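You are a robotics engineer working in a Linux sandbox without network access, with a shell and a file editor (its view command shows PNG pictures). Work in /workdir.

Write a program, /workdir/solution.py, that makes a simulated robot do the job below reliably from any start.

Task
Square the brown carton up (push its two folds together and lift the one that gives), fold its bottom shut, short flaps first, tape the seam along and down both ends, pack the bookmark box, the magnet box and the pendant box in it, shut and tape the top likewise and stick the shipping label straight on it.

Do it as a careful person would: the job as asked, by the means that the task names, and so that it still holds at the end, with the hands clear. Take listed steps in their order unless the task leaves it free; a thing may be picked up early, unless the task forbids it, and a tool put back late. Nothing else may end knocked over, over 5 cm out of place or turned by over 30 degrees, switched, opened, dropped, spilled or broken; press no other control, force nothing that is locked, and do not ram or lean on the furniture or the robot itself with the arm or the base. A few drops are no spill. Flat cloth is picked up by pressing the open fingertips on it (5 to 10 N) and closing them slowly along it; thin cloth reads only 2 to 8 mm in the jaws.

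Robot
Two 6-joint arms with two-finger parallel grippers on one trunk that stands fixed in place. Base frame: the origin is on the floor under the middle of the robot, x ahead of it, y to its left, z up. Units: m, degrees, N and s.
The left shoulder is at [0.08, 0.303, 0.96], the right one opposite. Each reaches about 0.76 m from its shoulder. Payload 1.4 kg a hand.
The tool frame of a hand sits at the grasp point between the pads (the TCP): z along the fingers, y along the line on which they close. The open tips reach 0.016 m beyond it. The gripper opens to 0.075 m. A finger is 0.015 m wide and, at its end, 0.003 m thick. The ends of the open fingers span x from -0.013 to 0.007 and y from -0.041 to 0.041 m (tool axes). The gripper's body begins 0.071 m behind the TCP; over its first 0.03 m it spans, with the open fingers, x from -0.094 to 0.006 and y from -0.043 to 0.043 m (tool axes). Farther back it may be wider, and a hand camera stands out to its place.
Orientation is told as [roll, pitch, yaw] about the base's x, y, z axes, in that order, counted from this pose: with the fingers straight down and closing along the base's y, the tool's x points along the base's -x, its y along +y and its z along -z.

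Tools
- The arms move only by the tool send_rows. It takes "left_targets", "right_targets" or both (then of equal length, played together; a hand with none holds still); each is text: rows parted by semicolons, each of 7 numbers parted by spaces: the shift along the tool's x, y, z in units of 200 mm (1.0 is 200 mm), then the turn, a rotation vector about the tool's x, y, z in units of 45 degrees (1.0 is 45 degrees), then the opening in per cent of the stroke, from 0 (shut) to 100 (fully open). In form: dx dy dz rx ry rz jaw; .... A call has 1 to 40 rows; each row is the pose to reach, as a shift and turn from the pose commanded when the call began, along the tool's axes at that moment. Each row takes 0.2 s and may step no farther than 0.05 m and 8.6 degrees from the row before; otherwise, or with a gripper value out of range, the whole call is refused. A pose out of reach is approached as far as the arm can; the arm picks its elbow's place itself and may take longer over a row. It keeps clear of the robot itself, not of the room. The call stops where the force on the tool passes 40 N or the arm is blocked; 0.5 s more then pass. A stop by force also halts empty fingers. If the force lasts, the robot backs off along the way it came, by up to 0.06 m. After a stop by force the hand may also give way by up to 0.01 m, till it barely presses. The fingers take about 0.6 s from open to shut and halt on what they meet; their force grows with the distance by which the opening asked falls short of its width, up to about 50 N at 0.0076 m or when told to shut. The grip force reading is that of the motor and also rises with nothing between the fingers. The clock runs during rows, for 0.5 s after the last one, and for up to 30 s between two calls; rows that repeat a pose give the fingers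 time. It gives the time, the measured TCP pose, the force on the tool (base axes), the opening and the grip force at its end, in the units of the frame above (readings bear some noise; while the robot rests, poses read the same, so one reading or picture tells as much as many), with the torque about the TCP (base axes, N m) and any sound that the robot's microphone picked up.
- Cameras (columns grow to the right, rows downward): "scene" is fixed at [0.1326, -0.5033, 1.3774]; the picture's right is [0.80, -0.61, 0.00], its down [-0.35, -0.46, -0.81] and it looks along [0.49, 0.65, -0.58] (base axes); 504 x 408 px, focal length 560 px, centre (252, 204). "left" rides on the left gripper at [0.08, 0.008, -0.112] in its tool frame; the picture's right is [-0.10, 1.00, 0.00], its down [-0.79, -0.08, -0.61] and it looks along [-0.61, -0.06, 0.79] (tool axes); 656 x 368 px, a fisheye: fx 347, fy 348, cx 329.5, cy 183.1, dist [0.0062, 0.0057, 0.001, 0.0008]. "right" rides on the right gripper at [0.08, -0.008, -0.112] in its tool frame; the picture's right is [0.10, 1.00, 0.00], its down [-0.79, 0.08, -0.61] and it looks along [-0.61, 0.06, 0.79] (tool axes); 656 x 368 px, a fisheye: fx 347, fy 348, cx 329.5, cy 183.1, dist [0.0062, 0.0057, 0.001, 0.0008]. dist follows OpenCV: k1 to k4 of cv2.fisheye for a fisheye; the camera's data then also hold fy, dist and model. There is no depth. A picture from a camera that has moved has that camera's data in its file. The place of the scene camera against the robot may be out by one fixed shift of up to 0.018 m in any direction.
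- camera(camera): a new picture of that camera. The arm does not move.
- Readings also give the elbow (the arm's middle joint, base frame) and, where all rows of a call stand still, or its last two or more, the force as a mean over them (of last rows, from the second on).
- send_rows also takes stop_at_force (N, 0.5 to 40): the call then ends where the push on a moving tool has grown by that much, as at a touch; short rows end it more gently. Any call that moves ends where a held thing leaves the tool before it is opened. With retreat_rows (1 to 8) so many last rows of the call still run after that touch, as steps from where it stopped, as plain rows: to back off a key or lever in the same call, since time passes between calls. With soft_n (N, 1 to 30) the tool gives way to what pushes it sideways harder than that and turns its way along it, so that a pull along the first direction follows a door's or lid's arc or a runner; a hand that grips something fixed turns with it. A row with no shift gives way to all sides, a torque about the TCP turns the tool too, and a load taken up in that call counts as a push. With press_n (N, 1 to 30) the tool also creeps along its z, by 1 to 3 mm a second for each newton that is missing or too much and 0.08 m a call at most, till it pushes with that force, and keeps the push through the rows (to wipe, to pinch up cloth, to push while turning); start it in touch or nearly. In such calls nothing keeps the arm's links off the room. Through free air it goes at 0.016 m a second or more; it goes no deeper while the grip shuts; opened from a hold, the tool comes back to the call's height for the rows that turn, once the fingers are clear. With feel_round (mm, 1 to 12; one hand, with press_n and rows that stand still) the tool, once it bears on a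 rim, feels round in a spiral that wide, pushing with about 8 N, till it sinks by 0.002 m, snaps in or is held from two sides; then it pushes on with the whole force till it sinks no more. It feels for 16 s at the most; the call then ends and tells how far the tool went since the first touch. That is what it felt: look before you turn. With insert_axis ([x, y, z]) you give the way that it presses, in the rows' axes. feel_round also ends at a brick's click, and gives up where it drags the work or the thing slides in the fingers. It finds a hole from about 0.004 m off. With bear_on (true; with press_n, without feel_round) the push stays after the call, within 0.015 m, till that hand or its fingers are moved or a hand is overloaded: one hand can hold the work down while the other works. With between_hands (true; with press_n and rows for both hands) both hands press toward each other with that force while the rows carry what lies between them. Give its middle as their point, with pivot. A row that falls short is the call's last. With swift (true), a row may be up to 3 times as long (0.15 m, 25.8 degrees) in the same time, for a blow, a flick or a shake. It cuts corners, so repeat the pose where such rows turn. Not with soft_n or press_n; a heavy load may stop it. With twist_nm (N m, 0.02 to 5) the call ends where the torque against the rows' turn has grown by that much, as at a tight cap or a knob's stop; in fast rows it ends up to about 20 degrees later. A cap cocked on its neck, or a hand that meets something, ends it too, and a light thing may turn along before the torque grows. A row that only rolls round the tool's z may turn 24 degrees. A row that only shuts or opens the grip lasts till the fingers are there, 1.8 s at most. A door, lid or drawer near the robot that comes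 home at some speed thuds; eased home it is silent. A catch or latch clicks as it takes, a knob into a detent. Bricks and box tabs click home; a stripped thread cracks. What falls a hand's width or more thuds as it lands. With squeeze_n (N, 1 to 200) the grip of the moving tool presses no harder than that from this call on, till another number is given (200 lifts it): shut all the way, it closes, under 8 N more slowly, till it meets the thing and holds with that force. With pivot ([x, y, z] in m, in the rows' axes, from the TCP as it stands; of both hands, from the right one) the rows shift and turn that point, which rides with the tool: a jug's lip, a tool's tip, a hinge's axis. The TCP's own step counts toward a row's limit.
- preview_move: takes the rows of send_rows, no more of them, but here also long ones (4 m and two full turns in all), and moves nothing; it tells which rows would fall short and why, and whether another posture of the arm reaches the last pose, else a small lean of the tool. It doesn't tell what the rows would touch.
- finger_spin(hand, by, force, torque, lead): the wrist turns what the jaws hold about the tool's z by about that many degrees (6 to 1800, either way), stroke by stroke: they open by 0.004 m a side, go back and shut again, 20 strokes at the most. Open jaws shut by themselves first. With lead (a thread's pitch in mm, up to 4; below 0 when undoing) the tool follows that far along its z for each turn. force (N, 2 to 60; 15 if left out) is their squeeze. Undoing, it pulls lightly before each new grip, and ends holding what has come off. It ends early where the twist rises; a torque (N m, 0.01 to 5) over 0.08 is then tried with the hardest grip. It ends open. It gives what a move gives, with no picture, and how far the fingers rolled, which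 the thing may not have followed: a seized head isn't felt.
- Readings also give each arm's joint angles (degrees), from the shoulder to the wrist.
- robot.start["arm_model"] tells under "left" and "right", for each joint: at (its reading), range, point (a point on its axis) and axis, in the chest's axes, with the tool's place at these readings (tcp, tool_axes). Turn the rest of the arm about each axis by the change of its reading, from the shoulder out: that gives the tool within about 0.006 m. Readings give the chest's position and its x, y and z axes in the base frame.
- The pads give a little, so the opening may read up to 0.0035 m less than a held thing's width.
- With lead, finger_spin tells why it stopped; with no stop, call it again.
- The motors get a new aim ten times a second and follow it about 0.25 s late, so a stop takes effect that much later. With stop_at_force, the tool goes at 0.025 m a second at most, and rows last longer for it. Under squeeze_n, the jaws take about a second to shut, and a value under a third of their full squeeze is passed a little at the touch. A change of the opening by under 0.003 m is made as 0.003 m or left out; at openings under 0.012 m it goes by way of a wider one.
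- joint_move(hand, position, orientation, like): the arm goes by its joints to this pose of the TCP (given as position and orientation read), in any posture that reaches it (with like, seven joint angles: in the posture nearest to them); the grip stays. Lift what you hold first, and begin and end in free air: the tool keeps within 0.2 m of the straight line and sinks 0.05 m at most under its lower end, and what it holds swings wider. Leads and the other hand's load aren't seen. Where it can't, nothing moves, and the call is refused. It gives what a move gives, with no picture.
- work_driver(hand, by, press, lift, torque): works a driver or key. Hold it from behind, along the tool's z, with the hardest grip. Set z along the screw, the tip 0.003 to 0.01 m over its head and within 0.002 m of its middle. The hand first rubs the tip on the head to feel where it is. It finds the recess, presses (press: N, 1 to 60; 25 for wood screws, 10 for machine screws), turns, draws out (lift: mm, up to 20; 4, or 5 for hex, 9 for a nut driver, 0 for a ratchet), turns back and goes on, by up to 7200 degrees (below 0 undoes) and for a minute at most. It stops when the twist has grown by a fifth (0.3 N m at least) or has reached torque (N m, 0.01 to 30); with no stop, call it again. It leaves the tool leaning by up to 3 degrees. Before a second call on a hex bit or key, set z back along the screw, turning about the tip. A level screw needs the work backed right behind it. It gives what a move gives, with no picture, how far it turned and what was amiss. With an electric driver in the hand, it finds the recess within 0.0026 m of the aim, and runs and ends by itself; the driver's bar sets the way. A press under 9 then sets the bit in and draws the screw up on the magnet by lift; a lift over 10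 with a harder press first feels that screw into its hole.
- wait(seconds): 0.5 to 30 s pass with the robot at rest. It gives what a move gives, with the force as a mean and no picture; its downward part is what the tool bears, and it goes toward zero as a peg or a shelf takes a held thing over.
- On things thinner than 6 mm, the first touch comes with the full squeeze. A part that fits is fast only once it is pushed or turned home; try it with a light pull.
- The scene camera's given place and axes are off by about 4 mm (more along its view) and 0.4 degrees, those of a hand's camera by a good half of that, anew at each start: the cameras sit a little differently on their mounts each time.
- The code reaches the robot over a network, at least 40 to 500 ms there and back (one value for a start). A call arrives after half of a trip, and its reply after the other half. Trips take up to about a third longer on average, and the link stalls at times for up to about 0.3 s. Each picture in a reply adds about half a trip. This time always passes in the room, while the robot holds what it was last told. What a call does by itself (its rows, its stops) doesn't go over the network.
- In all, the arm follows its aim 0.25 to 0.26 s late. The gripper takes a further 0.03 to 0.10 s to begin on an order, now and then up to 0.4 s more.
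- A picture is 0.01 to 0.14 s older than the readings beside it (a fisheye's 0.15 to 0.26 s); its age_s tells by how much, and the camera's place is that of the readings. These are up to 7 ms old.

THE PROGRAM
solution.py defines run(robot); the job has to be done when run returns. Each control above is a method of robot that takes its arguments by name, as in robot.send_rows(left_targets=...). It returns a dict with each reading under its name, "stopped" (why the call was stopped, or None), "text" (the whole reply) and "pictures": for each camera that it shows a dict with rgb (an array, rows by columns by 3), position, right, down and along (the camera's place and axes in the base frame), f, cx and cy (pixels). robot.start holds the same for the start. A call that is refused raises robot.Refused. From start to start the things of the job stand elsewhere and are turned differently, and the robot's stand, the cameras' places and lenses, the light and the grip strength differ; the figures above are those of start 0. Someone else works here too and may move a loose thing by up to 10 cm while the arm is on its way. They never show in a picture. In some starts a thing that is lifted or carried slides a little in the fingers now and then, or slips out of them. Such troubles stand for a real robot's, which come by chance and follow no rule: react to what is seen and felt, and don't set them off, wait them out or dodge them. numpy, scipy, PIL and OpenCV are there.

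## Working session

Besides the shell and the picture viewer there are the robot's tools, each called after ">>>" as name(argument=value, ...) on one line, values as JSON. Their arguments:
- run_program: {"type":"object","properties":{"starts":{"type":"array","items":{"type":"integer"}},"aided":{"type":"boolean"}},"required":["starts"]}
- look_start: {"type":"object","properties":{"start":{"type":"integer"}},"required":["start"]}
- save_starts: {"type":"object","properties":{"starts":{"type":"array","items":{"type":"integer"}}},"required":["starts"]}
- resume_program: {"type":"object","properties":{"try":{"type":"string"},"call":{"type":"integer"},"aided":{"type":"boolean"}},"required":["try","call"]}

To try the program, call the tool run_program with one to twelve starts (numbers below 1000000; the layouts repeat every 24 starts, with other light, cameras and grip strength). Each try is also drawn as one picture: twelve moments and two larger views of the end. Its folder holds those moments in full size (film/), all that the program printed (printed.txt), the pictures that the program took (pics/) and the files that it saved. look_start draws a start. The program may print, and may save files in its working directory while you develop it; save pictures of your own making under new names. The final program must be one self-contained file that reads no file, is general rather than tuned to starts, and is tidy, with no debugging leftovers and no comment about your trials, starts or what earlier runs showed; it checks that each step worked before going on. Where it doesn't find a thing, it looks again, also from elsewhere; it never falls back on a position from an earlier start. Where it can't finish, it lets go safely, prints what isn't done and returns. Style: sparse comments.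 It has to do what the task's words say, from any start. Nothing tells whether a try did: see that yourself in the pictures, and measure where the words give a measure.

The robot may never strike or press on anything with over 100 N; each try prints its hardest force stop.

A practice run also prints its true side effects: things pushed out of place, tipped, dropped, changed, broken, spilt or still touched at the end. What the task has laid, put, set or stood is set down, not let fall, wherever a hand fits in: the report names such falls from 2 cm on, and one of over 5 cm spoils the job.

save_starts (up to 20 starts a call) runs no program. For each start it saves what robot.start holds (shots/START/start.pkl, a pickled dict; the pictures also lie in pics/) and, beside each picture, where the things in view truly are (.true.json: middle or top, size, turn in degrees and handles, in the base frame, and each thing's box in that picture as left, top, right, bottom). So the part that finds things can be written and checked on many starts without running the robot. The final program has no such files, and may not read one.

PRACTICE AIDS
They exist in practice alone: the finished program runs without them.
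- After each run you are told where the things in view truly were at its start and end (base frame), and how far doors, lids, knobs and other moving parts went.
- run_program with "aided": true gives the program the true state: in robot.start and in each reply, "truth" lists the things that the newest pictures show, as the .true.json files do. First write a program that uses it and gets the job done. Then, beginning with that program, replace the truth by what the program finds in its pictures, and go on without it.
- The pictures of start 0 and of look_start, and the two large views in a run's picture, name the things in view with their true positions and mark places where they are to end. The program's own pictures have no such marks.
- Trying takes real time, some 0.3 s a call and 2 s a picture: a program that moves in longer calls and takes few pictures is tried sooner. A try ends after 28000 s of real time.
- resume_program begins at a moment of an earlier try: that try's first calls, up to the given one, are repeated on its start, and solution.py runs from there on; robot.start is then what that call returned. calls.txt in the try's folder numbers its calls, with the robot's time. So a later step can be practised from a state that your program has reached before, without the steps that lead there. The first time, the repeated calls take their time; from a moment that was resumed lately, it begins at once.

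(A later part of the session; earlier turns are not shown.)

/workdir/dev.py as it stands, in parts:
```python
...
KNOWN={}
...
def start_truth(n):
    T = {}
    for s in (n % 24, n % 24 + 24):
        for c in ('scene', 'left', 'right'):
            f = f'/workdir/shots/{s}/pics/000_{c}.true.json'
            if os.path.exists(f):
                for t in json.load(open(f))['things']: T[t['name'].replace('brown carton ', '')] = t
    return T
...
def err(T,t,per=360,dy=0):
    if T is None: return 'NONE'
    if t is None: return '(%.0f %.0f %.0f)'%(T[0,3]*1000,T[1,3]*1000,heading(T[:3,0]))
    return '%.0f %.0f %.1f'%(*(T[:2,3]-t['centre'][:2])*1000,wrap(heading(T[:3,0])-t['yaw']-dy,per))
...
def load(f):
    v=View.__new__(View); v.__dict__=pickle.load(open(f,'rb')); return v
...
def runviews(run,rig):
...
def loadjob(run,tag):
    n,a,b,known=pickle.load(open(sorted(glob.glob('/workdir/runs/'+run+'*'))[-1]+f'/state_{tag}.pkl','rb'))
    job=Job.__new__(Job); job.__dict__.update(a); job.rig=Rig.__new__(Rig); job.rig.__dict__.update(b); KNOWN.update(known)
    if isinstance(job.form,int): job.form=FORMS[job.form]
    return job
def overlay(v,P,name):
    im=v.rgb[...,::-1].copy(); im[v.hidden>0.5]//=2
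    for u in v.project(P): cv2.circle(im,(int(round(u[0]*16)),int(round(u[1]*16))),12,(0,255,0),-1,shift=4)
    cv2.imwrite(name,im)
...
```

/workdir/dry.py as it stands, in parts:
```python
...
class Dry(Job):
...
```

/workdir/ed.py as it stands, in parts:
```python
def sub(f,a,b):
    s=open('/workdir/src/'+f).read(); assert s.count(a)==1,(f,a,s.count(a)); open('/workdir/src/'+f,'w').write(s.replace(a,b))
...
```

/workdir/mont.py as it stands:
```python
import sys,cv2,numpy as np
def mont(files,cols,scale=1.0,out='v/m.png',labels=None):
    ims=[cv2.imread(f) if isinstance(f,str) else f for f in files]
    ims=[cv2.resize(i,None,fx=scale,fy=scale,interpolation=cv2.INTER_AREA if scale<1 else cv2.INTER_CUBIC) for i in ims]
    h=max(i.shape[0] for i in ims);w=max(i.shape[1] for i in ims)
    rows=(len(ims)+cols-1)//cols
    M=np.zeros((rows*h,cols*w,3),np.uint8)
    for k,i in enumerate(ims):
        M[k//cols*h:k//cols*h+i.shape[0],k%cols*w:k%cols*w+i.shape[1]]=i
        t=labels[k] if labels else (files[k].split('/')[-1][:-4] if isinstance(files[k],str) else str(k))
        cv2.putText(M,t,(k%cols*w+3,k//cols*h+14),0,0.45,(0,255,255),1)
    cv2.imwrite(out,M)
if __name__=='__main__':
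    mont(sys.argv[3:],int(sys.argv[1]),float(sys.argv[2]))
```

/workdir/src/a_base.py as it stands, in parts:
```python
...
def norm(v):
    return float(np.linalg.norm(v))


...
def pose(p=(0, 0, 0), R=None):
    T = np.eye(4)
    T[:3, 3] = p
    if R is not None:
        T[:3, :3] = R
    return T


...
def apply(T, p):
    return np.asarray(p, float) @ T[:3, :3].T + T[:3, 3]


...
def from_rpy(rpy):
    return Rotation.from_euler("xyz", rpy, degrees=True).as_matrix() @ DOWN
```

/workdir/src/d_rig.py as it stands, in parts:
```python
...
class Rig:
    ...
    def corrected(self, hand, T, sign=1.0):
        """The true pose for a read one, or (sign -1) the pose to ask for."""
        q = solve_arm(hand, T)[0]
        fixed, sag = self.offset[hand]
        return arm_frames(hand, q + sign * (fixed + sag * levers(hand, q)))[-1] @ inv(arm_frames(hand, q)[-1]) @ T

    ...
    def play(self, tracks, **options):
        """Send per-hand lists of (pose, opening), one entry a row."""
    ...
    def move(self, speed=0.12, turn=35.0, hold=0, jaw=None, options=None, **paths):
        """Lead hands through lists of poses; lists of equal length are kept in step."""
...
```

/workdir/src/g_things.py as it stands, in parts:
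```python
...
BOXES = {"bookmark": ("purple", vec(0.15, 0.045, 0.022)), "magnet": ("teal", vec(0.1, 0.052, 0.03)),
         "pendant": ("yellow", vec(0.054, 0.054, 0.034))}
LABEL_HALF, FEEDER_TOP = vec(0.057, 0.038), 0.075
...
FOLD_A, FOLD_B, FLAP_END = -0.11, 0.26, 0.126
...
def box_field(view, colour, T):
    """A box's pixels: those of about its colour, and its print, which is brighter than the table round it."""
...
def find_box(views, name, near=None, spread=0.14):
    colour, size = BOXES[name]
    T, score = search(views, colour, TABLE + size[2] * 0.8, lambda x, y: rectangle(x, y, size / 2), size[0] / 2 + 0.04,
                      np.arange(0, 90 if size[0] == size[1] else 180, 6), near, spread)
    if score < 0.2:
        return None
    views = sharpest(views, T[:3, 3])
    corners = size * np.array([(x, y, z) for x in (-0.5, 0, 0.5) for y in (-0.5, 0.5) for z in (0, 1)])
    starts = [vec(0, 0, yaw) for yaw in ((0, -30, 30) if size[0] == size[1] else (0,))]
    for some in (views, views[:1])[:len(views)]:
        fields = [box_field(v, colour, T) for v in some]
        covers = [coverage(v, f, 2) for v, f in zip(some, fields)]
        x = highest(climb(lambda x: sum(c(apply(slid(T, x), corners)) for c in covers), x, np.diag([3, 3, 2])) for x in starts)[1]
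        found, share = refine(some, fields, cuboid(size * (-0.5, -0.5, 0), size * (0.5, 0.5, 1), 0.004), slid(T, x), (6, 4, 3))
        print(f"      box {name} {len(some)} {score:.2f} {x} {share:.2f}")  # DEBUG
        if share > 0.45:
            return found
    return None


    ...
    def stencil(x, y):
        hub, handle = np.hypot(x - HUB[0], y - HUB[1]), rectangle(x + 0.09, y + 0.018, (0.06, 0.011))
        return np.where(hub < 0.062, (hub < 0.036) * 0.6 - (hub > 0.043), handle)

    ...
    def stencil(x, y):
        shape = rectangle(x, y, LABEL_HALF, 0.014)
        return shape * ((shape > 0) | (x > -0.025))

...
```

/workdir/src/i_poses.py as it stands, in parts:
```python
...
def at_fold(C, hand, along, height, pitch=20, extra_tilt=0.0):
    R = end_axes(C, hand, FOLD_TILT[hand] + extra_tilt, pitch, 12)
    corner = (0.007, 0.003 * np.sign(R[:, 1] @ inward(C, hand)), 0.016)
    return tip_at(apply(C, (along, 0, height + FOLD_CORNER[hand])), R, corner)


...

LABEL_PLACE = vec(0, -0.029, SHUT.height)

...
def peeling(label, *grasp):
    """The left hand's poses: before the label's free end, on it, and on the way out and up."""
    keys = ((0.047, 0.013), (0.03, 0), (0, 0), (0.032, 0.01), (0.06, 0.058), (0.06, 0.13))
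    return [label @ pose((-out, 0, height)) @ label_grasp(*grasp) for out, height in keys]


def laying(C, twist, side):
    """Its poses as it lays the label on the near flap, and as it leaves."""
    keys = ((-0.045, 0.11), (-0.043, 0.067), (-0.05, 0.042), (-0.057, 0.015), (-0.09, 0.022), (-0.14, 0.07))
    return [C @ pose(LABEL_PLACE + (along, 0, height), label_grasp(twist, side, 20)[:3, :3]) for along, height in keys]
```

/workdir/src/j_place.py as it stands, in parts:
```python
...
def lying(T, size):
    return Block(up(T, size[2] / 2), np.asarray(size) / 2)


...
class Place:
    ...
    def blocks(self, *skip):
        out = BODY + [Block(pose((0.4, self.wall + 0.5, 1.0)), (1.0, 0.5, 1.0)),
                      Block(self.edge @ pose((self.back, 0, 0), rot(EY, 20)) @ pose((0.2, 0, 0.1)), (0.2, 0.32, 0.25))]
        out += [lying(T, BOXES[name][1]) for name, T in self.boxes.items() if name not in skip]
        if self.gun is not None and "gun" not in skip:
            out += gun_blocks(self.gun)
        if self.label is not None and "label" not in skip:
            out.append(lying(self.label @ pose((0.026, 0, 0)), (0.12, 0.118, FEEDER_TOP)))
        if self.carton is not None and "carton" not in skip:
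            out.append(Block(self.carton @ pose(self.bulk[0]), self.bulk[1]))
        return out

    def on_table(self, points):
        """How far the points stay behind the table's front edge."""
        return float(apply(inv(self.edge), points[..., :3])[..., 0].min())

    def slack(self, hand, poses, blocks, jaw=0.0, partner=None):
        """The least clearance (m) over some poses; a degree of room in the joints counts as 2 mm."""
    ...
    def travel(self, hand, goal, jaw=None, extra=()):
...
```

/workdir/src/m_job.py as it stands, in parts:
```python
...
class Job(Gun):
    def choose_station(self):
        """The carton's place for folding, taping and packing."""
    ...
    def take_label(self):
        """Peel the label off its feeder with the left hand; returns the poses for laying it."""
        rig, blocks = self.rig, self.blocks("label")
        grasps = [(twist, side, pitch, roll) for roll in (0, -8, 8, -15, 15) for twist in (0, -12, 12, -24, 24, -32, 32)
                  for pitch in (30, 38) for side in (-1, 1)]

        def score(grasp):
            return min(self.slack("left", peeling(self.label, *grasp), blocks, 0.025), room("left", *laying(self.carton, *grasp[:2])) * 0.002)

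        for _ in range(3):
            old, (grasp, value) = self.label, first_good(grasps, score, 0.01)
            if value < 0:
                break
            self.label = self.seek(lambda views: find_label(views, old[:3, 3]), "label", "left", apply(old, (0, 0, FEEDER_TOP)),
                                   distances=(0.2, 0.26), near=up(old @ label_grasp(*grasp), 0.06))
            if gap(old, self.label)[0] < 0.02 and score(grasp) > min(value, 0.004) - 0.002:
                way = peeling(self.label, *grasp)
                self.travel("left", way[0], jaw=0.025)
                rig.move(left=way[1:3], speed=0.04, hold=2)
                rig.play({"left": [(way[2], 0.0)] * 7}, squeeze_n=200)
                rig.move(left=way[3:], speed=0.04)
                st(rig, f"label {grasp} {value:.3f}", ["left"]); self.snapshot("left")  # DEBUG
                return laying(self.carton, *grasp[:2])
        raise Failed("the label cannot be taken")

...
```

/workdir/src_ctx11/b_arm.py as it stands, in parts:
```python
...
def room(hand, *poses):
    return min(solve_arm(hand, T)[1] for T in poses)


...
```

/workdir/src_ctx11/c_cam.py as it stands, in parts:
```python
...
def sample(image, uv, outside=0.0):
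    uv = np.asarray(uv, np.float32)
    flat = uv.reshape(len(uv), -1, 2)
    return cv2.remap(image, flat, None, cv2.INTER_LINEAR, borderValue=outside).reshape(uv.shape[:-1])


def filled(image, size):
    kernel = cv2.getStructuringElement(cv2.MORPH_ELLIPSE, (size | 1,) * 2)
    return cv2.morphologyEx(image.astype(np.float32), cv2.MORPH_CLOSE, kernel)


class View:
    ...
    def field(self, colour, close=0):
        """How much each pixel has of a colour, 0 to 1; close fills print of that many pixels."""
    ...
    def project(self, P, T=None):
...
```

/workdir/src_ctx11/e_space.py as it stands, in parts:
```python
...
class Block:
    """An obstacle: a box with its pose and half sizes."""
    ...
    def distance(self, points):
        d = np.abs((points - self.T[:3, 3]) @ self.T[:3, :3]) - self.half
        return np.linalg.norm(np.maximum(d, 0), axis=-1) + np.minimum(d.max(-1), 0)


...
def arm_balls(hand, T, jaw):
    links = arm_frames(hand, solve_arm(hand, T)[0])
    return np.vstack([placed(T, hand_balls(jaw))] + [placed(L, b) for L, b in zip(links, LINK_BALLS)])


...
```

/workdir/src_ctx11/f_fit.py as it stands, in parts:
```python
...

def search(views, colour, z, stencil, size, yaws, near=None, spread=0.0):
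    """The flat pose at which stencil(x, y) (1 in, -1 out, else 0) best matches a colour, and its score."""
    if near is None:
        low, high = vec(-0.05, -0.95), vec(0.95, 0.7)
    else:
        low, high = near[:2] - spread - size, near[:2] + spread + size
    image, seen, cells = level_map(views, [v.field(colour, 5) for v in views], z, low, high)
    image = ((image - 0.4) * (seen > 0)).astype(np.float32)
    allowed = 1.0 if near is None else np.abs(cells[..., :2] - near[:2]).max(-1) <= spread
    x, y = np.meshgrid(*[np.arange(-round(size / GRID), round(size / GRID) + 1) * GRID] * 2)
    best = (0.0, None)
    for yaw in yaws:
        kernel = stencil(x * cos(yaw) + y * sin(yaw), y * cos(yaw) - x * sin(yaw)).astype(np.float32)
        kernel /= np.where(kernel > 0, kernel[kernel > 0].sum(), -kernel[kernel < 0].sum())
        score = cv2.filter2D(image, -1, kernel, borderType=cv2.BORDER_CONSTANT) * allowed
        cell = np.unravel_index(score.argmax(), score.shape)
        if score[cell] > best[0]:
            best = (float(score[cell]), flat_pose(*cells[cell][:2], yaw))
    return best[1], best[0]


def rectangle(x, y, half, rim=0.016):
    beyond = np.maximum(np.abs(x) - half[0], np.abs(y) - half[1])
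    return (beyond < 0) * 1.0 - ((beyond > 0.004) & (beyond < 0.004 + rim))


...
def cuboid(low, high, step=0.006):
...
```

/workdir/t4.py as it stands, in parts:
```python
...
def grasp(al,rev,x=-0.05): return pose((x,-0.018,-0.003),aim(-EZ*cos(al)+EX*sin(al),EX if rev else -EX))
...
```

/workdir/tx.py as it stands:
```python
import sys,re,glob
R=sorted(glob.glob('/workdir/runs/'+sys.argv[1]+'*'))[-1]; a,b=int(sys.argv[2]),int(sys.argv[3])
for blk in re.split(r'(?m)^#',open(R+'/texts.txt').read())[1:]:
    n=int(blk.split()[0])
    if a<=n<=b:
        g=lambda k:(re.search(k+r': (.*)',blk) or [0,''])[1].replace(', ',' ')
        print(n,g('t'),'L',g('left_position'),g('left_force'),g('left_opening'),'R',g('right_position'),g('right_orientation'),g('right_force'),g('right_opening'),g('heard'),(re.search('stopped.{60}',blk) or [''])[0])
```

```bash
cd /workdir && cp -r src src_ctx12 && python3 - <<'E'
from ed import *
sub('i_poses.py',"keys = ((0.047, 0.013), (0.03, 0), (0, 0), (0.032, 0.01), (0.06, 0.058), (0.06, 0.13))","keys = ((0.047, 0.016), (0.03, 0.005), (0, 0.005), (0, 0), (0.032, 0.01), (0.06, 0.058), (0.06, 0.13))")
sub('i_poses.py',"LABEL_PLACE = vec(0, -0.029, SHUT.height)","LABEL_PLACE, LABEL_JAW = vec(0, -0.029, SHUT.height), 0.036")
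sub('m_job.py','''return min(self.slack("left", peeling(self.label, *grasp), blocks, 0.025), room("left", *laying(self.carton, *grasp[:2])) * 0.002)''',
'''return min(self.slack("left", peeling(self.label, *grasp), blocks, LABEL_JAW),
                       room("left", *laying(self.carton, *grasp[:2])) * 0.002)''')
sub('m_job.py','''self.travel("left", way[0], jaw=0.025)''','''self.travel("left", way[0], jaw=LABEL_JAW)''')
sub('m_job.py','''rig.play({"left": [(way[2], 0.0)] * 7}, squeeze_n=200)
                rig.move(left=way[3:], speed=0.04)''','''rig.play({"left": [(way[3], 0.0)] * 7}, squeeze_n=200)
                rig.move(left=way[4:], speed=0.04)''')
E
cat > t56.py <<'E'
from dev import *
job=loadjob('065_start26','6')
print(job.boxes.keys(), {k:err(T,None) for k,T in job.boxes.items()})
rig=job.rig
V={n:v for n,v in runviews('065_start26',rig) if int(n.split('_')[0]) in range(415,440)}
T=job.boxes['pendant']
for n,v in V.items():
    P=apply(T,[(x,y,0.034) for x in np.linspace(-0.02,0.02,7) for y in np.linspace(-0.02,0.02,7)])
    uv=v.project(P)
    print(n,uv.mean(0).round(),'hue',np.percentile(sample(v.hue,uv),[10,50,90]).round(),'sat',np.percentile(sample(v.saturation,uv),[10,50,90]).round(2),'rgb',[np.median(sample(v.smooth[...,i].copy(),uv)).round() for i in range(3)],'cast',v.cast)
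E
python3 t56.py; X="@@" W=200 T=40 ./sl.sh 065 26 9
```

```text
dict_keys(['bookmark', 'magnet', 'pendant']) {'bookmark': '(516 218 107)', 'magnet': '(373 128 18)', 'pendant': '(517 60 71)'}
418_right [399. 178.] hue [-55. -52. -50.] sat [0.32 0.33 0.36] rgb [np.float32(58.0), np.float32(49.0), np.float32(38.0)] cast [-0.04  0.07]
422_left [336. 128.] hue [-76. -61. -49.] sat [0.06 0.17 1.26] rgb [np.float32(234.0), np.float32(199.0), np.float32(168.0)] cast [-0.062  0.099]
431_left [328. 121.] hue [-74. -58. -44.] sat [0.1  0.17 0.55] rgb [np.float32(253.0), np.float32(243.0), np.float32(223.0)] cast [-0.062  0.1  ]
-- 9 packing the pendant box 12:53:31
 fit right [-2.3 0.5 2.3 -0. -8. ] 0.84
 box pendant 1 0.24 [-31.5 -1.5 -67. ] 0.96
 !#391 {'stopped in row 6 (left hand)': "the force on the tool changed by as much as was asked; the commanded pose now lies on the row's line, as far along as the tool got", 'stopped': "stopped in row
 box pendant 1 0.23 [ 94.5 -30. 62. ] 0.62
 File "/workdir/src/m_job.py", line 432, in <lambda>
 File "/workdir/src/k_boxes.py", line 209, in pack
 File "/workdir/src/k_boxes.py", line 192, in fetch
dev.Failed: the pendant box cannot be taken
[#398 743s] END | l p=[0.518 0.073 0.878] e=[-0. -0. -4.] F=[ 2.4 -0.6 -0.5] o=75.1 | r p=[ 0.367 -0.278 1.034] e=[-0. 1. -1.] F=[-0.3 -0.1 -1. ] o=0.0
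 carton true-in-frame [-12. 5. 52.] yaw 0.2 z-axis [-1. -0.04 0. ] kb=90 fb=90 lb=90 lW=88 rb=90 gun -23 -16 -2.0
```

View /workdir/runs/065_start26/pics/422_left.png

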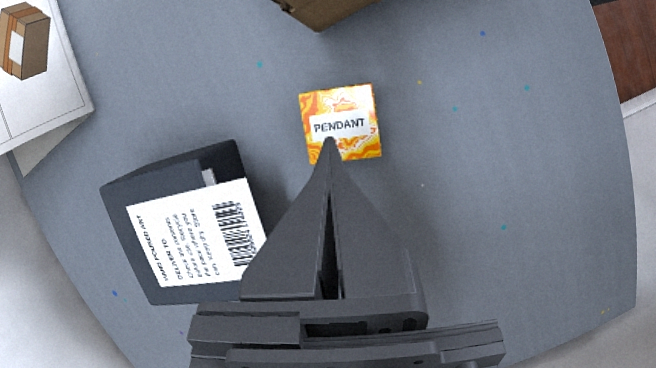

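```bash
cd /workdir && cat >> t56.py <<'E'
ims=[]
for n in ('422_left','431_left'):
    v=V[n]
    size=BOXES['pendant'][1]
    S,score=search([v],'yellow',TABLE+size[2]*0.8,lambda x,y:rectangle(x,y,size/2),size[0]/2+0.04,np.arange(0,90,6),T[:3,3],0.14)
    F=find_box([v],'pendant',T[:3,3]); print(err(S,None),err(F,None),err(T,None))
    corners = size * np.array([(x, y, z) for x in (-0.5, 0.5) for y in (-0.5, 0.5) for z in (0, 1)])
    overlay(v,apply(F,cuboid(size * (-0.5, -0.5, 0), size * (0.5, 0.5, 1), 0.004)[:,:3]),f'v/{n}a.png')
    cv2.imwrite(f'v/{n}b.png',v.field('yellow',5)*255); cv2.imwrite(f'v/{n}c.png',box_field(v,'yellow',S)*255)
E
python3 t56.py | tail -4; python3 mont.py 3 0.7 v/422_left[abc].png v/431_left[abc].png
```

```text
      box pendant 1 0.24 [-31.5  -1.5 -67. ] 0.96
(534 85 48) (514 59 -18) (517 60 71)
      box pendant 1 0.23 [ 96. -30.  63.] 0.62
(606 81 12) (707 69 76) (517 60 71)[ WARN:0@3.146] global loadsave.cpp:1063 imwrite_ Unsupported depth image for selected encoder is fallbacked to CV_8U.
```

View /workdir/v/m.png

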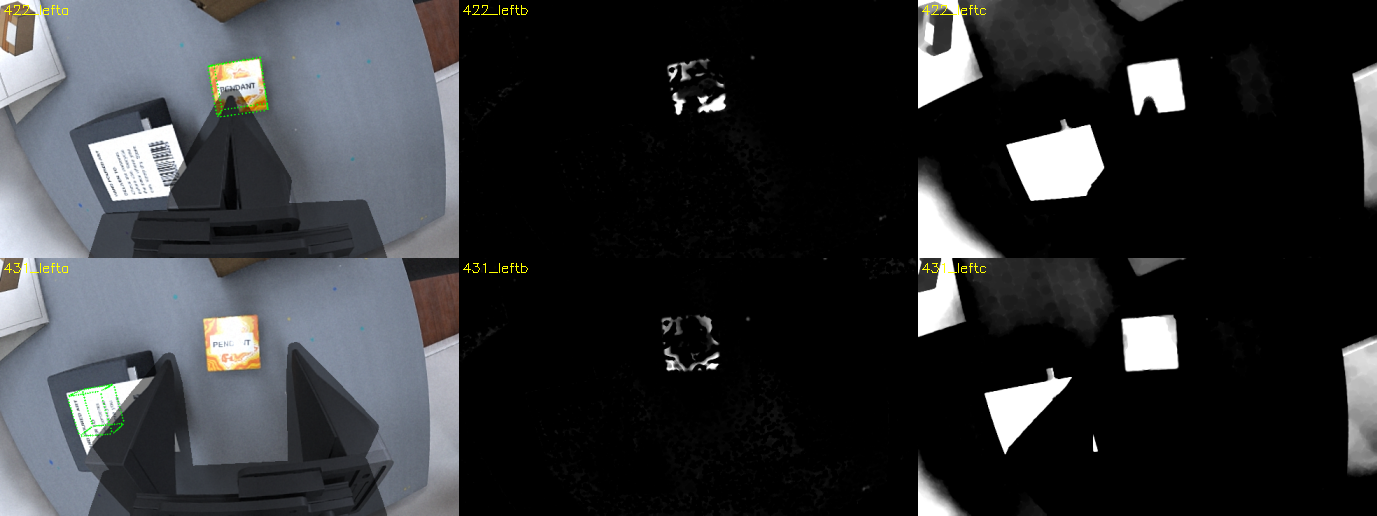

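```bash
cd /workdir && python3 tx.py 065_start26 388 394; ls runs/065_start26/pics | grep -v json | tail -5; grep -n -i "pendant\|label" runs/065_start26/*.txt | grep -v "log.txt\|texts.txt" | head; python3 - <<'E'
import json
for n in ('422_left','431_left'):
    import os
    f=f'/workdir/runs/065_start26/pics/{n}.true.json'
    if os.path.exists(f): print([(t['name'],t.get('centre'),t.get('yaw')) for t in json.load(open(f))['things'] if 'pendant' in t['name']])
E
```

```text
388 732.0 L [0.512 0.0774 0.8854] [-3.2 1.3 0.3] 0.0 R [0.3811 -0.2625 1.0388] [0.1 -23.4 10.8] [0.3 -0.1 -1.6] 0.0  
390 733.3 L [0.5161 0.0734 0.8214] [-4.3 1.4 0.1] 0.0751 R [0.3811 -0.2625 1.0388] [0.1 -23.4 10.8] [-0.8 -0.9 -1.3] 0.0  
391 735.8 L [0.5176 0.0727 0.7922] [-0.8 0.2 2.1] 0.0751 R [0.381 -0.2624 1.0386] [0.1 -23.4 10.9] [-0.3 -0.2 0.1] 0.0  stopped in row 6 (left hand): the force on the tool changed by as m
392 736.9 L [0.5174 0.072 0.7922] [0.3 -0.1 5.7] 0.0748 R [0.381 -0.2624 1.0386] [0.1 -23.4 10.9] [-0.6 -0.5 0.3] 0.0  
393 738.1 L [0.5174 0.072 0.7922] [1.2 -0.1 3.8] 0.0748 R [0.381 -0.2624 1.0386] [0.1 -23.4 10.9] [0.5 0.2 0.1] 0.0  
394 739.1 L [0.5151 0.0729 0.8251] [-1.1 0.7 -0.9] 0.0751 R [0.381 -0.2624 1.0386] [0.1 -23.4 10.9] [0.0 0.2 0.8] 0.0  
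415_scene.png
418_right.png
422_left.png
431_left.png
432_scene.png
```

```bash
cd /workdir && grep -n "| p " runs/065_start26/log.txt | tail -2 | cut -c1-220; cat > t57.py <<'E'
from dev import *
job=loadjob('065_start26','6'); rig=job.rig
print([ (k,np.round(t['centre'],3),t.get('yaw'),t.get('size')) for k,t in KNOWN.items() if 'label' in k or 'feeder' in k or 'pendant' in k], err(job.label,None))
print([ (k,np.round(t['centre'],3),t.get('yaw')) for k,t in start_truth(26).items() if 'label' in k or 'feeder' in k or 'pendant' in k])
V={n:v for n,v in runviews('065_start26',rig) if int(n.split('_')[0]) in range(420,440)}
for n,v in V.items():
    overlay(v,apply(job.label@pose((0.026,0,0)),cuboid((-0.06,-0.059,0),(0.06,0.059,0.075),0.004)[:,:3]),f'v/{n}a.png')
E
python3 t57.py; python3 mont.py 2 1 v/422_lefta.png v/431_lefta.png
```

```text
161:   carton true-in-frame [-15.   5.  52.] yaw 2.5 z-axis [-1.   -0.04  0.  ] kb=90 fb=90 lb=90 lW=88 rb=90 | p -3 -19 -3.3 | gun -23 -16 -2.0
177:   carton true-in-frame [-12.   5.  52.] yaw 0.2 z-axis [-1.   -0.04  0.  ] kb=90 fb=90 lb=90 lW=88 rb=90 | p 187 -10 2.0 | gun -23 -16 -2.0
[('pendant box', array([0.52 , 0.079, 0.757]), 164.0, [0.054, 0.054, 0.034]), ('shipping label', array([0.649, 0.108, 0.815]), -101.0, [0.076, 0.114, 0.0]), ('label feeder', array([0.675, 0.103, 0.777]), -101.0, [0.12, 0.118, 0.075])] (647 82 -13)
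[('pendant box', array([0.52 , 0.079, 0.757]), 164.0), ('shipping label', array([0.649, 0.108, 0.815]), -101.0)]
```

View /workdir/v/m.png

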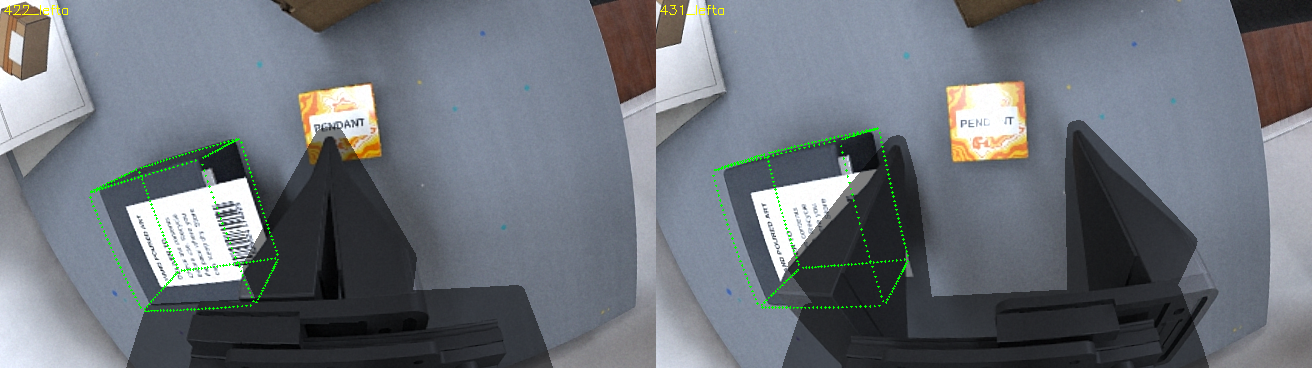

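```bash
cd /workdir && cat > t57.py <<'E'
from dev import *
import re
job=loadjob('065_start26','8'); rig=job.rig
txt=open('runs/065_start26/texts.txt').read()
for n in (390,392):
    blk=txt.split(f'#{n} ')[1].split('\n#')[0]
    g=lambda k:eval(re.search(k+r': (.*)',blk)[1])
    T=rig.corrected('left',pose(g('left_position'),from_rpy(g('left_orientation'))))
    print(n,T[:3,3],g('left_orientation'),g('left_torque'),g('left_joint angles'),'z',T[:3,2],'x',T[:3,0])
    B=arm_balls('left',T,0.075)
    for i,b in enumerate(job.blocks()):
        d=b.distance(B[:,:3])-B[:,3]
        if d.min()<0.03: print('  block',i,b.T[:3,3],'ball',d.argmin(),'of',len(B),apply(inv(T),B[d.argmin(),:3]),round(d.min(),3))
print(err(job.carton,None), rig.offset['left'])
print(txt.split('#391 ')[1].split('\n#')[0][:1500])
E
python3 t57.py
```

```text
390 [0.513 0.06  0.824] [1.2, 18.7, 74.7] [0.07, 0.01, -0.01] [15.7, 63.2, 0.0, 49.7, 68.2, 71.3, 90.0] z [-0.124 -0.386 -0.914] x [-0.28  -0.87   0.406]
  block 8 [0.672 0.076 0.777] ball 19 of 56 [-0.1   -0.055 -0.058] 0.029
392 [0.514 0.059 0.794] [0.9, 18.7, 74.5] [0.34, -0.45, 0.16] [15.8, 65.6, 0.0, 51.9, 63.4, 71.3, 90.0] z [-0.12  -0.387 -0.914] x [-0.284 -0.869  0.406]
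  block 4 [0.517 0.06  0.757] ball 12 of 56 [-0.028 -0.04  -0.005] 0.014
  block 8 [0.672 0.076 0.777] ball 19 of 56 [-0.1   -0.054 -0.058] 0.021
  block 9 [ 0.431 -0.127  0.83 ] ball 7 of 56 [ 0.08   0.    -0.112] 0.026
(431 -127 -90) [[ 0.075  0.547 -0.437 -0.413 -5.277 -2.285]
 [ 0.     3.698  0.033  8.054  2.11   0.542]]
send_rows t: 735.8
left_position: [0.5176, 0.0727, 0.7922]
left_orientation: [1.0, 18.7, 74.6]
left_force: [-0.8, 0.2, 2.1]
left_torque: [0.16, -0.14, 0.01]
left_opening: 0.0751
left_gripper_force: 0.1
left_joint angles: [15.7, 65.6, 0.0, 51.8, 63.6, 71.3, 89.9]
left_elbow: [0.3111, 0.2299, 1.0691]
right_position: [0.381, -0.2624, 1.0386]
right_orientation: [0.1, -23.4, 10.9]
right_force: [-0.3, -0.2, 0.1]
right_torque: [0.02, -0.02, 0.0]
right_opening: 0.0
right_gripper_force: 37.3
right_joint angles: [6.3, 0.4, 0.0, 91.3, 65.0, 88.1, -4.2]
right_elbow: [0.0821, -0.2981, 1.224]
left joints allow a turn about the tool's z of: [40.0, -20.0]
chest position: [-0.0, -0.0, 0.9598]
chest axes: [[1.0, 0.0, 0.0001], [0.0, 1.0, 0.0], [-0.0001, 0.0, 1.0]]
stopped in row 6 (left hand): the force on the tool changed by as much as was asked; the commanded pose now lies on the row's line, as far along as the tool got
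```

```bash
cd /workdir && python3 - <<'E'
from ed import *
sub('j_place.py','''            out.append(lying(self.label @ pose((0.026, 0, 0)), (0.12, 0.118, FEEDER_TOP)))
''','''            out += [lying(self.label @ pose((0.026, 0, 0)), (0.12, 0.118, FEEDER_TOP)), Block(up(self.label, FEEDER_TOP), (*LABEL_HALF, 0))]
''')
sub('f_fit.py','''def search(views, colour, z, stencil, size, yaws, near=None, spread=0.0):
    """The flat pose at which stencil(x, y) (1 in, -1 out, else 0) best matches a colour, and its score."""''','''def search(views, colour, z, stencil, size, yaws, near=None, spread=0.0, gaps=1):
    """The flat pose at which stencil(x, y) (1 in, -1 out, else 0) best matches a colour, and its score."""''')
sub('f_fit.py','''    image = ((image - 0.4) * (seen > 0)).astype(np.float32)
''','''    image = np.where(seen > 0, filled(image, gaps), 0.12).astype(np.float32)
''')
sub('g_things.py','''np.arange(0, 90 if size[0] == size[1] else 180, 6), near, spread)''','''np.arange(0, 90 if size[0] == size[1] else 180, 6), near, spread, 7)''')
E
grep -n "borderType" src/f_fit.py; cat t55.py; cat t11.py | head -30; ls t4[0-9].py t5[0-4].py | xargs grep -l "find_box"
```

```text
33:        score = cv2.filter2D(image, -1, kernel, borderType=cv2.BORDER_CONSTANT) * allowed
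from dev import *
j=loadjob('065_start29','1'); C=j.carton; fixed=j.blocks("carton", "gun", *BOXES)
print(err(C,None),err(j.label,None),[err(T,None) for T in j.boxes.values()],j.wall,j.back)
for p in (12,20,28,36,44):
    T=at_fold(C,'left',FOLD_A-0.011,0.008,p); b=arm_balls('left',T,0)
    d=np.array([B.distance(b[:,:3])-b[:,3] for B in j.blocks('carton')]+[b[:,2]-TABLE-b[:,3]])
    k=np.unravel_index(d.argmin(),d.shape); print(p,solve_arm('left',T)[0].round(),round(room('left',T)),k,(d.min(1)*1000).round(),b[k[1]])
from dev import *
class R: pass
from multiprocessing import Pool
def err(T,t,per,dy=0):
    if T is None: return '   NONE      '
    if t is None: return '(%4.0f %4.0f %4.0f)'%(T[0,3]*1000,T[1,3]*1000,heading(T[:3,0]))
    return '%4.0f %4.0f %4.0f'%(*(T[:2,3]-t['centre'][:2])*1000,wrap(heading(T[:3,0])-t['yaw']-dy,per))
def job(n):
    r=R(); r.start=pickle.load(open(f'shots/{n}/start.pkl','rb')); rig=Rig(r); T=start_truth(n); t0=time.time()
    V=[rig.look(c,r.start['pictures'][c]) for c in ('scene','left','right')]
    F=spot_flat(V); s=f'{n:2d} flat '+err(F,T.get('brown carton'),360)
    for k in BOXES: s+=f' |{k[0]} '+err(find_box(V[:1],k),T.get(k+' box'),90)
    s+=' |gun '+err(find_gun(V[:1]),T.get('red tape gun'),360)+' |lab '+err(find_label(V[:1]),T.get('shipping label'),360,90)
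    s+=' |edge '+err(find_table_edge(V,F),None,360)+' %.1fs'%(time.time()-t0)
    if n in (0,14,22): cv2.imwrite(f'v/h{n}.png',np.hstack([cv2.resize((v.rgb[...,::-1]*(1-v.hidden[...,None]*vec(0.6,0,0.6))+v.hidden[...,None]*vec(0,50,0)).clip(0,255).astype('uint8'),(560,330)) for v in V]))
    return s
with Pool(2) as p: print('\n'.join(p.map(job,range(40))))
cv2.imwrite('v/m.png',np.vstack([cv2.imread(f'v/h{n}.png') for n in (0,14,22)]))
```

```bash
cd /workdir && python3 - <<'E'
from ed import *
sub('f_fit.py','spread=0.0, gaps=1):','spread=0.0, gaps=1, unseen=0.4):')
sub('f_fit.py','''np.where(seen > 0, filled(image, gaps), 0.12).astype(np.float32)''','''((filled(image, gaps) - unseen) * (seen > 0)).astype(np.float32)''')
sub('g_things.py','near, spread, 7)','near, spread, 7, 0.1)')
E
python3 t56.py 2>&1| tail -5 | grep -v WARN; cat > t58.py <<'E'
from dev import *
import io,contextlib
from multiprocessing import Pool
def one(s):
    job=loadjob(f'065_start{s}','0'); rig=job.rig
    V=[v for n,v in itertools.islice(runviews(f'065_start{s}',rig),22)]
    out=f'{s}'
    for k,T in job.boxes.items():
        buf=io.StringIO()
        with contextlib.redirect_stdout(buf):
            A=find_box(V,k); good=bad=none=0
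            for v in V[2:]:
                F=find_box([v],k,T[:3,3])
                if F is None: none+=1
                elif norm(F[:3,3]-T[:3,3])<0.012: good+=1
                else: bad+=1
        out+=f' | {k[0]} {buf.getvalue().split()[3] if buf.getvalue() else "-"} '+('none' if A is None else '%.0f'%(norm(A[:3,3]-T[:3,3])*1000))+f' g{good} b{bad} n{none}'
    return out
with Pool(2) as p: print('\n'.join(p.map(one,[26,27,28,29,31,32,33,34,35,37,38,39])))
E
time python3 t58.py
```

```text
431_left [328. 121.] hue [-74. -58. -44.] sat [0.1  0.17 0.55] rgb [np.float32(253.0), np.float32(243.0), np.float32(223.0)] cast [-0.062  0.1  ]
      box pendant 1 0.30 [0. 0. 4.] 0.98
(534 85 48) (513 59 72) (517 60 71)
      box pendant 1 0.29 [ 0.  3. -3.] 0.98
(606 81 12) (515 61 72) (517 60 71)
26 | b 0.51 1 g8 b1 n11 | m 0.44 0 g9 b0 n11 | p 0.48 0 g11 b0 n9
27 | b 0.79 0 g9 b1 n10 | m 0.50 0 g13 b1 n6 | p 0.58 0 g11 b1 n8
28 | b 0.56 0 g6 b1 n13 | m 0.55 0 g7 b2 n11 | p 0.49 0 g12 b0 n8
29 | b 0.57 0 g12 b2 n6 | m 0.54 1 g7 b1 n12 | p 0.60 0 g13 b0 n7
31 | b 0.74 0 g11 b0 n9 | m 0.63 0 g12 b0 n8 | p 0.47 0 g10 b0 n10
32 | b 0.86 0 g7 b0 n13 | m 0.46 0 g9 b3 n8 | p 0.51 0 g13 b0 n7
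33 | b 0.76 1 g6 b0 n14 | m 0.57 0 g8 b0 n12 | p 0.54 0 g11 b0 n9
34 | b 0.51 3 g3 b0 n17 | m 0.49 1 g8 b3 n9 | p 0.52 0 g10 b0 n10
35 | b 0.85 1 g15 b0 n5 | m 0.59 0 g6 b0 n14 | p 0.56 0 g17 b0 n3
37 | b 0.79 0 g12 b3 n5 | m 0.42 1 g8 b1 n11 | p 0.46 1 g7 b0 n13
38 | b 0.55 1 g2 b3 n15 | m 0.65 1 g13 b1 n6 | p 0.57 0 g15 b0 n5
39 | b 0.76 0 g9 b1 n10 | m 0.59 1 g4 b1 n15 | p 0.49 0 g7 b0 n13
real	0m43.180s
user	1m21.110s
sys	0m2.593s
```

```bash
cd /workdir && sed -i 's/    if score < 0.2:\r\?$/    if score < 0.18:/' src/g_things.py && grep -n "score < " src/g_things.py && cat > t59.py <<'E'
from dry import *
for n in range(24):
    j=Dry(n); C=j.carton; fixed=j.blocks("carton","gun",*BOXES)
    try: j.choose_station()
    except Failed: pass
    s=lambda h,p,a:j.slack(h,[at_fold(C,h,a,z,p) for z in (0.008,0.05)],fixed)*1000
    print(f'{n:2d}',err(C,None),'lab',err(j.label,None),'edge %.0f'%(j.on_table(apply(C,np.array([(0.075,0,0)])))*1000),'st',err(j.station,None),'L',[round(s('left',p,FOLD_A-0.011)) for p in (12,20,28,36)],'R',[round(s('right',p,FOLD_B+0.02)) for p in (12,20,28,36)])
E
python3 t59.py
```

```text
73:    if score < 0.18:
111:    if score < 0.25:
125:    if score < 0.4:
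 0 (449 169 -68) lab (638 317 2) edge 170 st (430 -130 -89) L [21, 21, 21, 20] R [11, 22, 21, 21]
 1 (359 -75 -83) lab (540 128 -20) edge 142 st (430 -130 -89) L [21, 21, 21, 20] R [22, 22, 21, 21]
 2 (387 -99 -88) lab (649 108 -11) edge 126 st (430 -130 -89) L [21, 21, 21, 20] R [22, 22, 21, 21]
 3 (396 -34 -89) lab (563 77 35) edge 134 st (430 -130 -89) L [21, 21, 21, 20] R [22, 22, 21, 21]
 4 (505 -85 -114) lab (649 190 15) edge 158 st (430 -130 -89) L [-35, 21, 21, 20] R [22, 22, 21, 21]
 5 (515 29 -123) lab (643 242 3) edge 202 st (430 -130 -89) L [-65, -33, -5, -6] R [22, 22, 21, 21]
 6 (463 -2 -78) lab (728 212 23) edge 122 st (460 -130 -89) L [21, 21, 21, 20] R [22, 22, 21, 21]
 7 (463 -38 -65) lab (593 274 3) edge 186 st (430 -130 -89) L [21, 21, 21, 20] R [-49, 11, 21, 21]
 8 (376 -109 -71) lab (641 85 27) edge 142 st (430 -130 -89) L [21, 21, 21, 20] R [22, 22, 21, 21]
 9 (534 -167 -93) lab (685 110 0) edge 162 st (480 -130 -85) L [21, 21, 21, 20] R [22, 22, 21, 21]
10 (495 -102 -81) lab (540 227 -23) edge 242 st (430 -130 -89) L [21, 21, 21, 20] R [22, 22, 21, 21]
11 (435 -55 -90) lab (585 160 0) edge 162 st (430 -130 -89) L [10, 21, 21, 20] R [22, 22, 21, 21]
12 (435 -5 -90) lab (585 210 0) edge 170 st (430 -130 -89) L [10, 21, 21, 20] R [22, 22, 21, 21]
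13 (418 -168 -98) lab (595 138 -3) edge 142 st (430 -150 -89) L [21, 21, 21, 20] R [22, 22, 21, 21]
14 (395 -93 -96) lab (558 91 -23) edge 138 st (420 -130 -89) L [5, 20, 21, 20] R [22, 22, 21, 21]
15 (369 -98 -69) lab (525 185 5) edge 174 st (420 -150 -89) L [21, 21, 21, 18] R [22, 22, 21, 21]
16 (505 -60 -111) lab (657 132 -13) edge 166 st (430 -130 -89) L [-3, 3, 10, 20] R [22, 22, 21, 21]
17 (494 -137 -126) lab (611 96 -7) edge 190 st (430 -130 -89) L [-94, -62, -29, -11] R [22, 22, 21, 16]
18 (446 -99 -74) lab (591 194 -3) edge 190 st (430 -130 -89) L [21, 21, 21, 20] R [22, 22, 21, 21]
19 (435 -5 -90) lab (585 210 0) edge 158 st (430 -130 -89) L [10, 21, 21, 20] R [22, 22, 21, 21]
20 (482 -3 -90) lab (635 210 0) edge 174 st (430 -130 -89) L [12, 21, 21, 20] R [22, 22, 21, 21]
21 (408 -71 -117) lab (534 174 12) edge 158 st (430 -130 -89) L [-1, 2, 2, 6] R [4, -6, -1, -23]
22 (375 -382 -135) lab (633 -336 -45) edge 170 st (500 -150 -85) L [-171, -140, -109, -80] R [-70, -84, -100, -106]
23 (471 -139 -85) lab (681 124 -23) edge 154 st (440 -130 -89) L [21, 21, 21, 20] R [22, 22, 21, 21]
```

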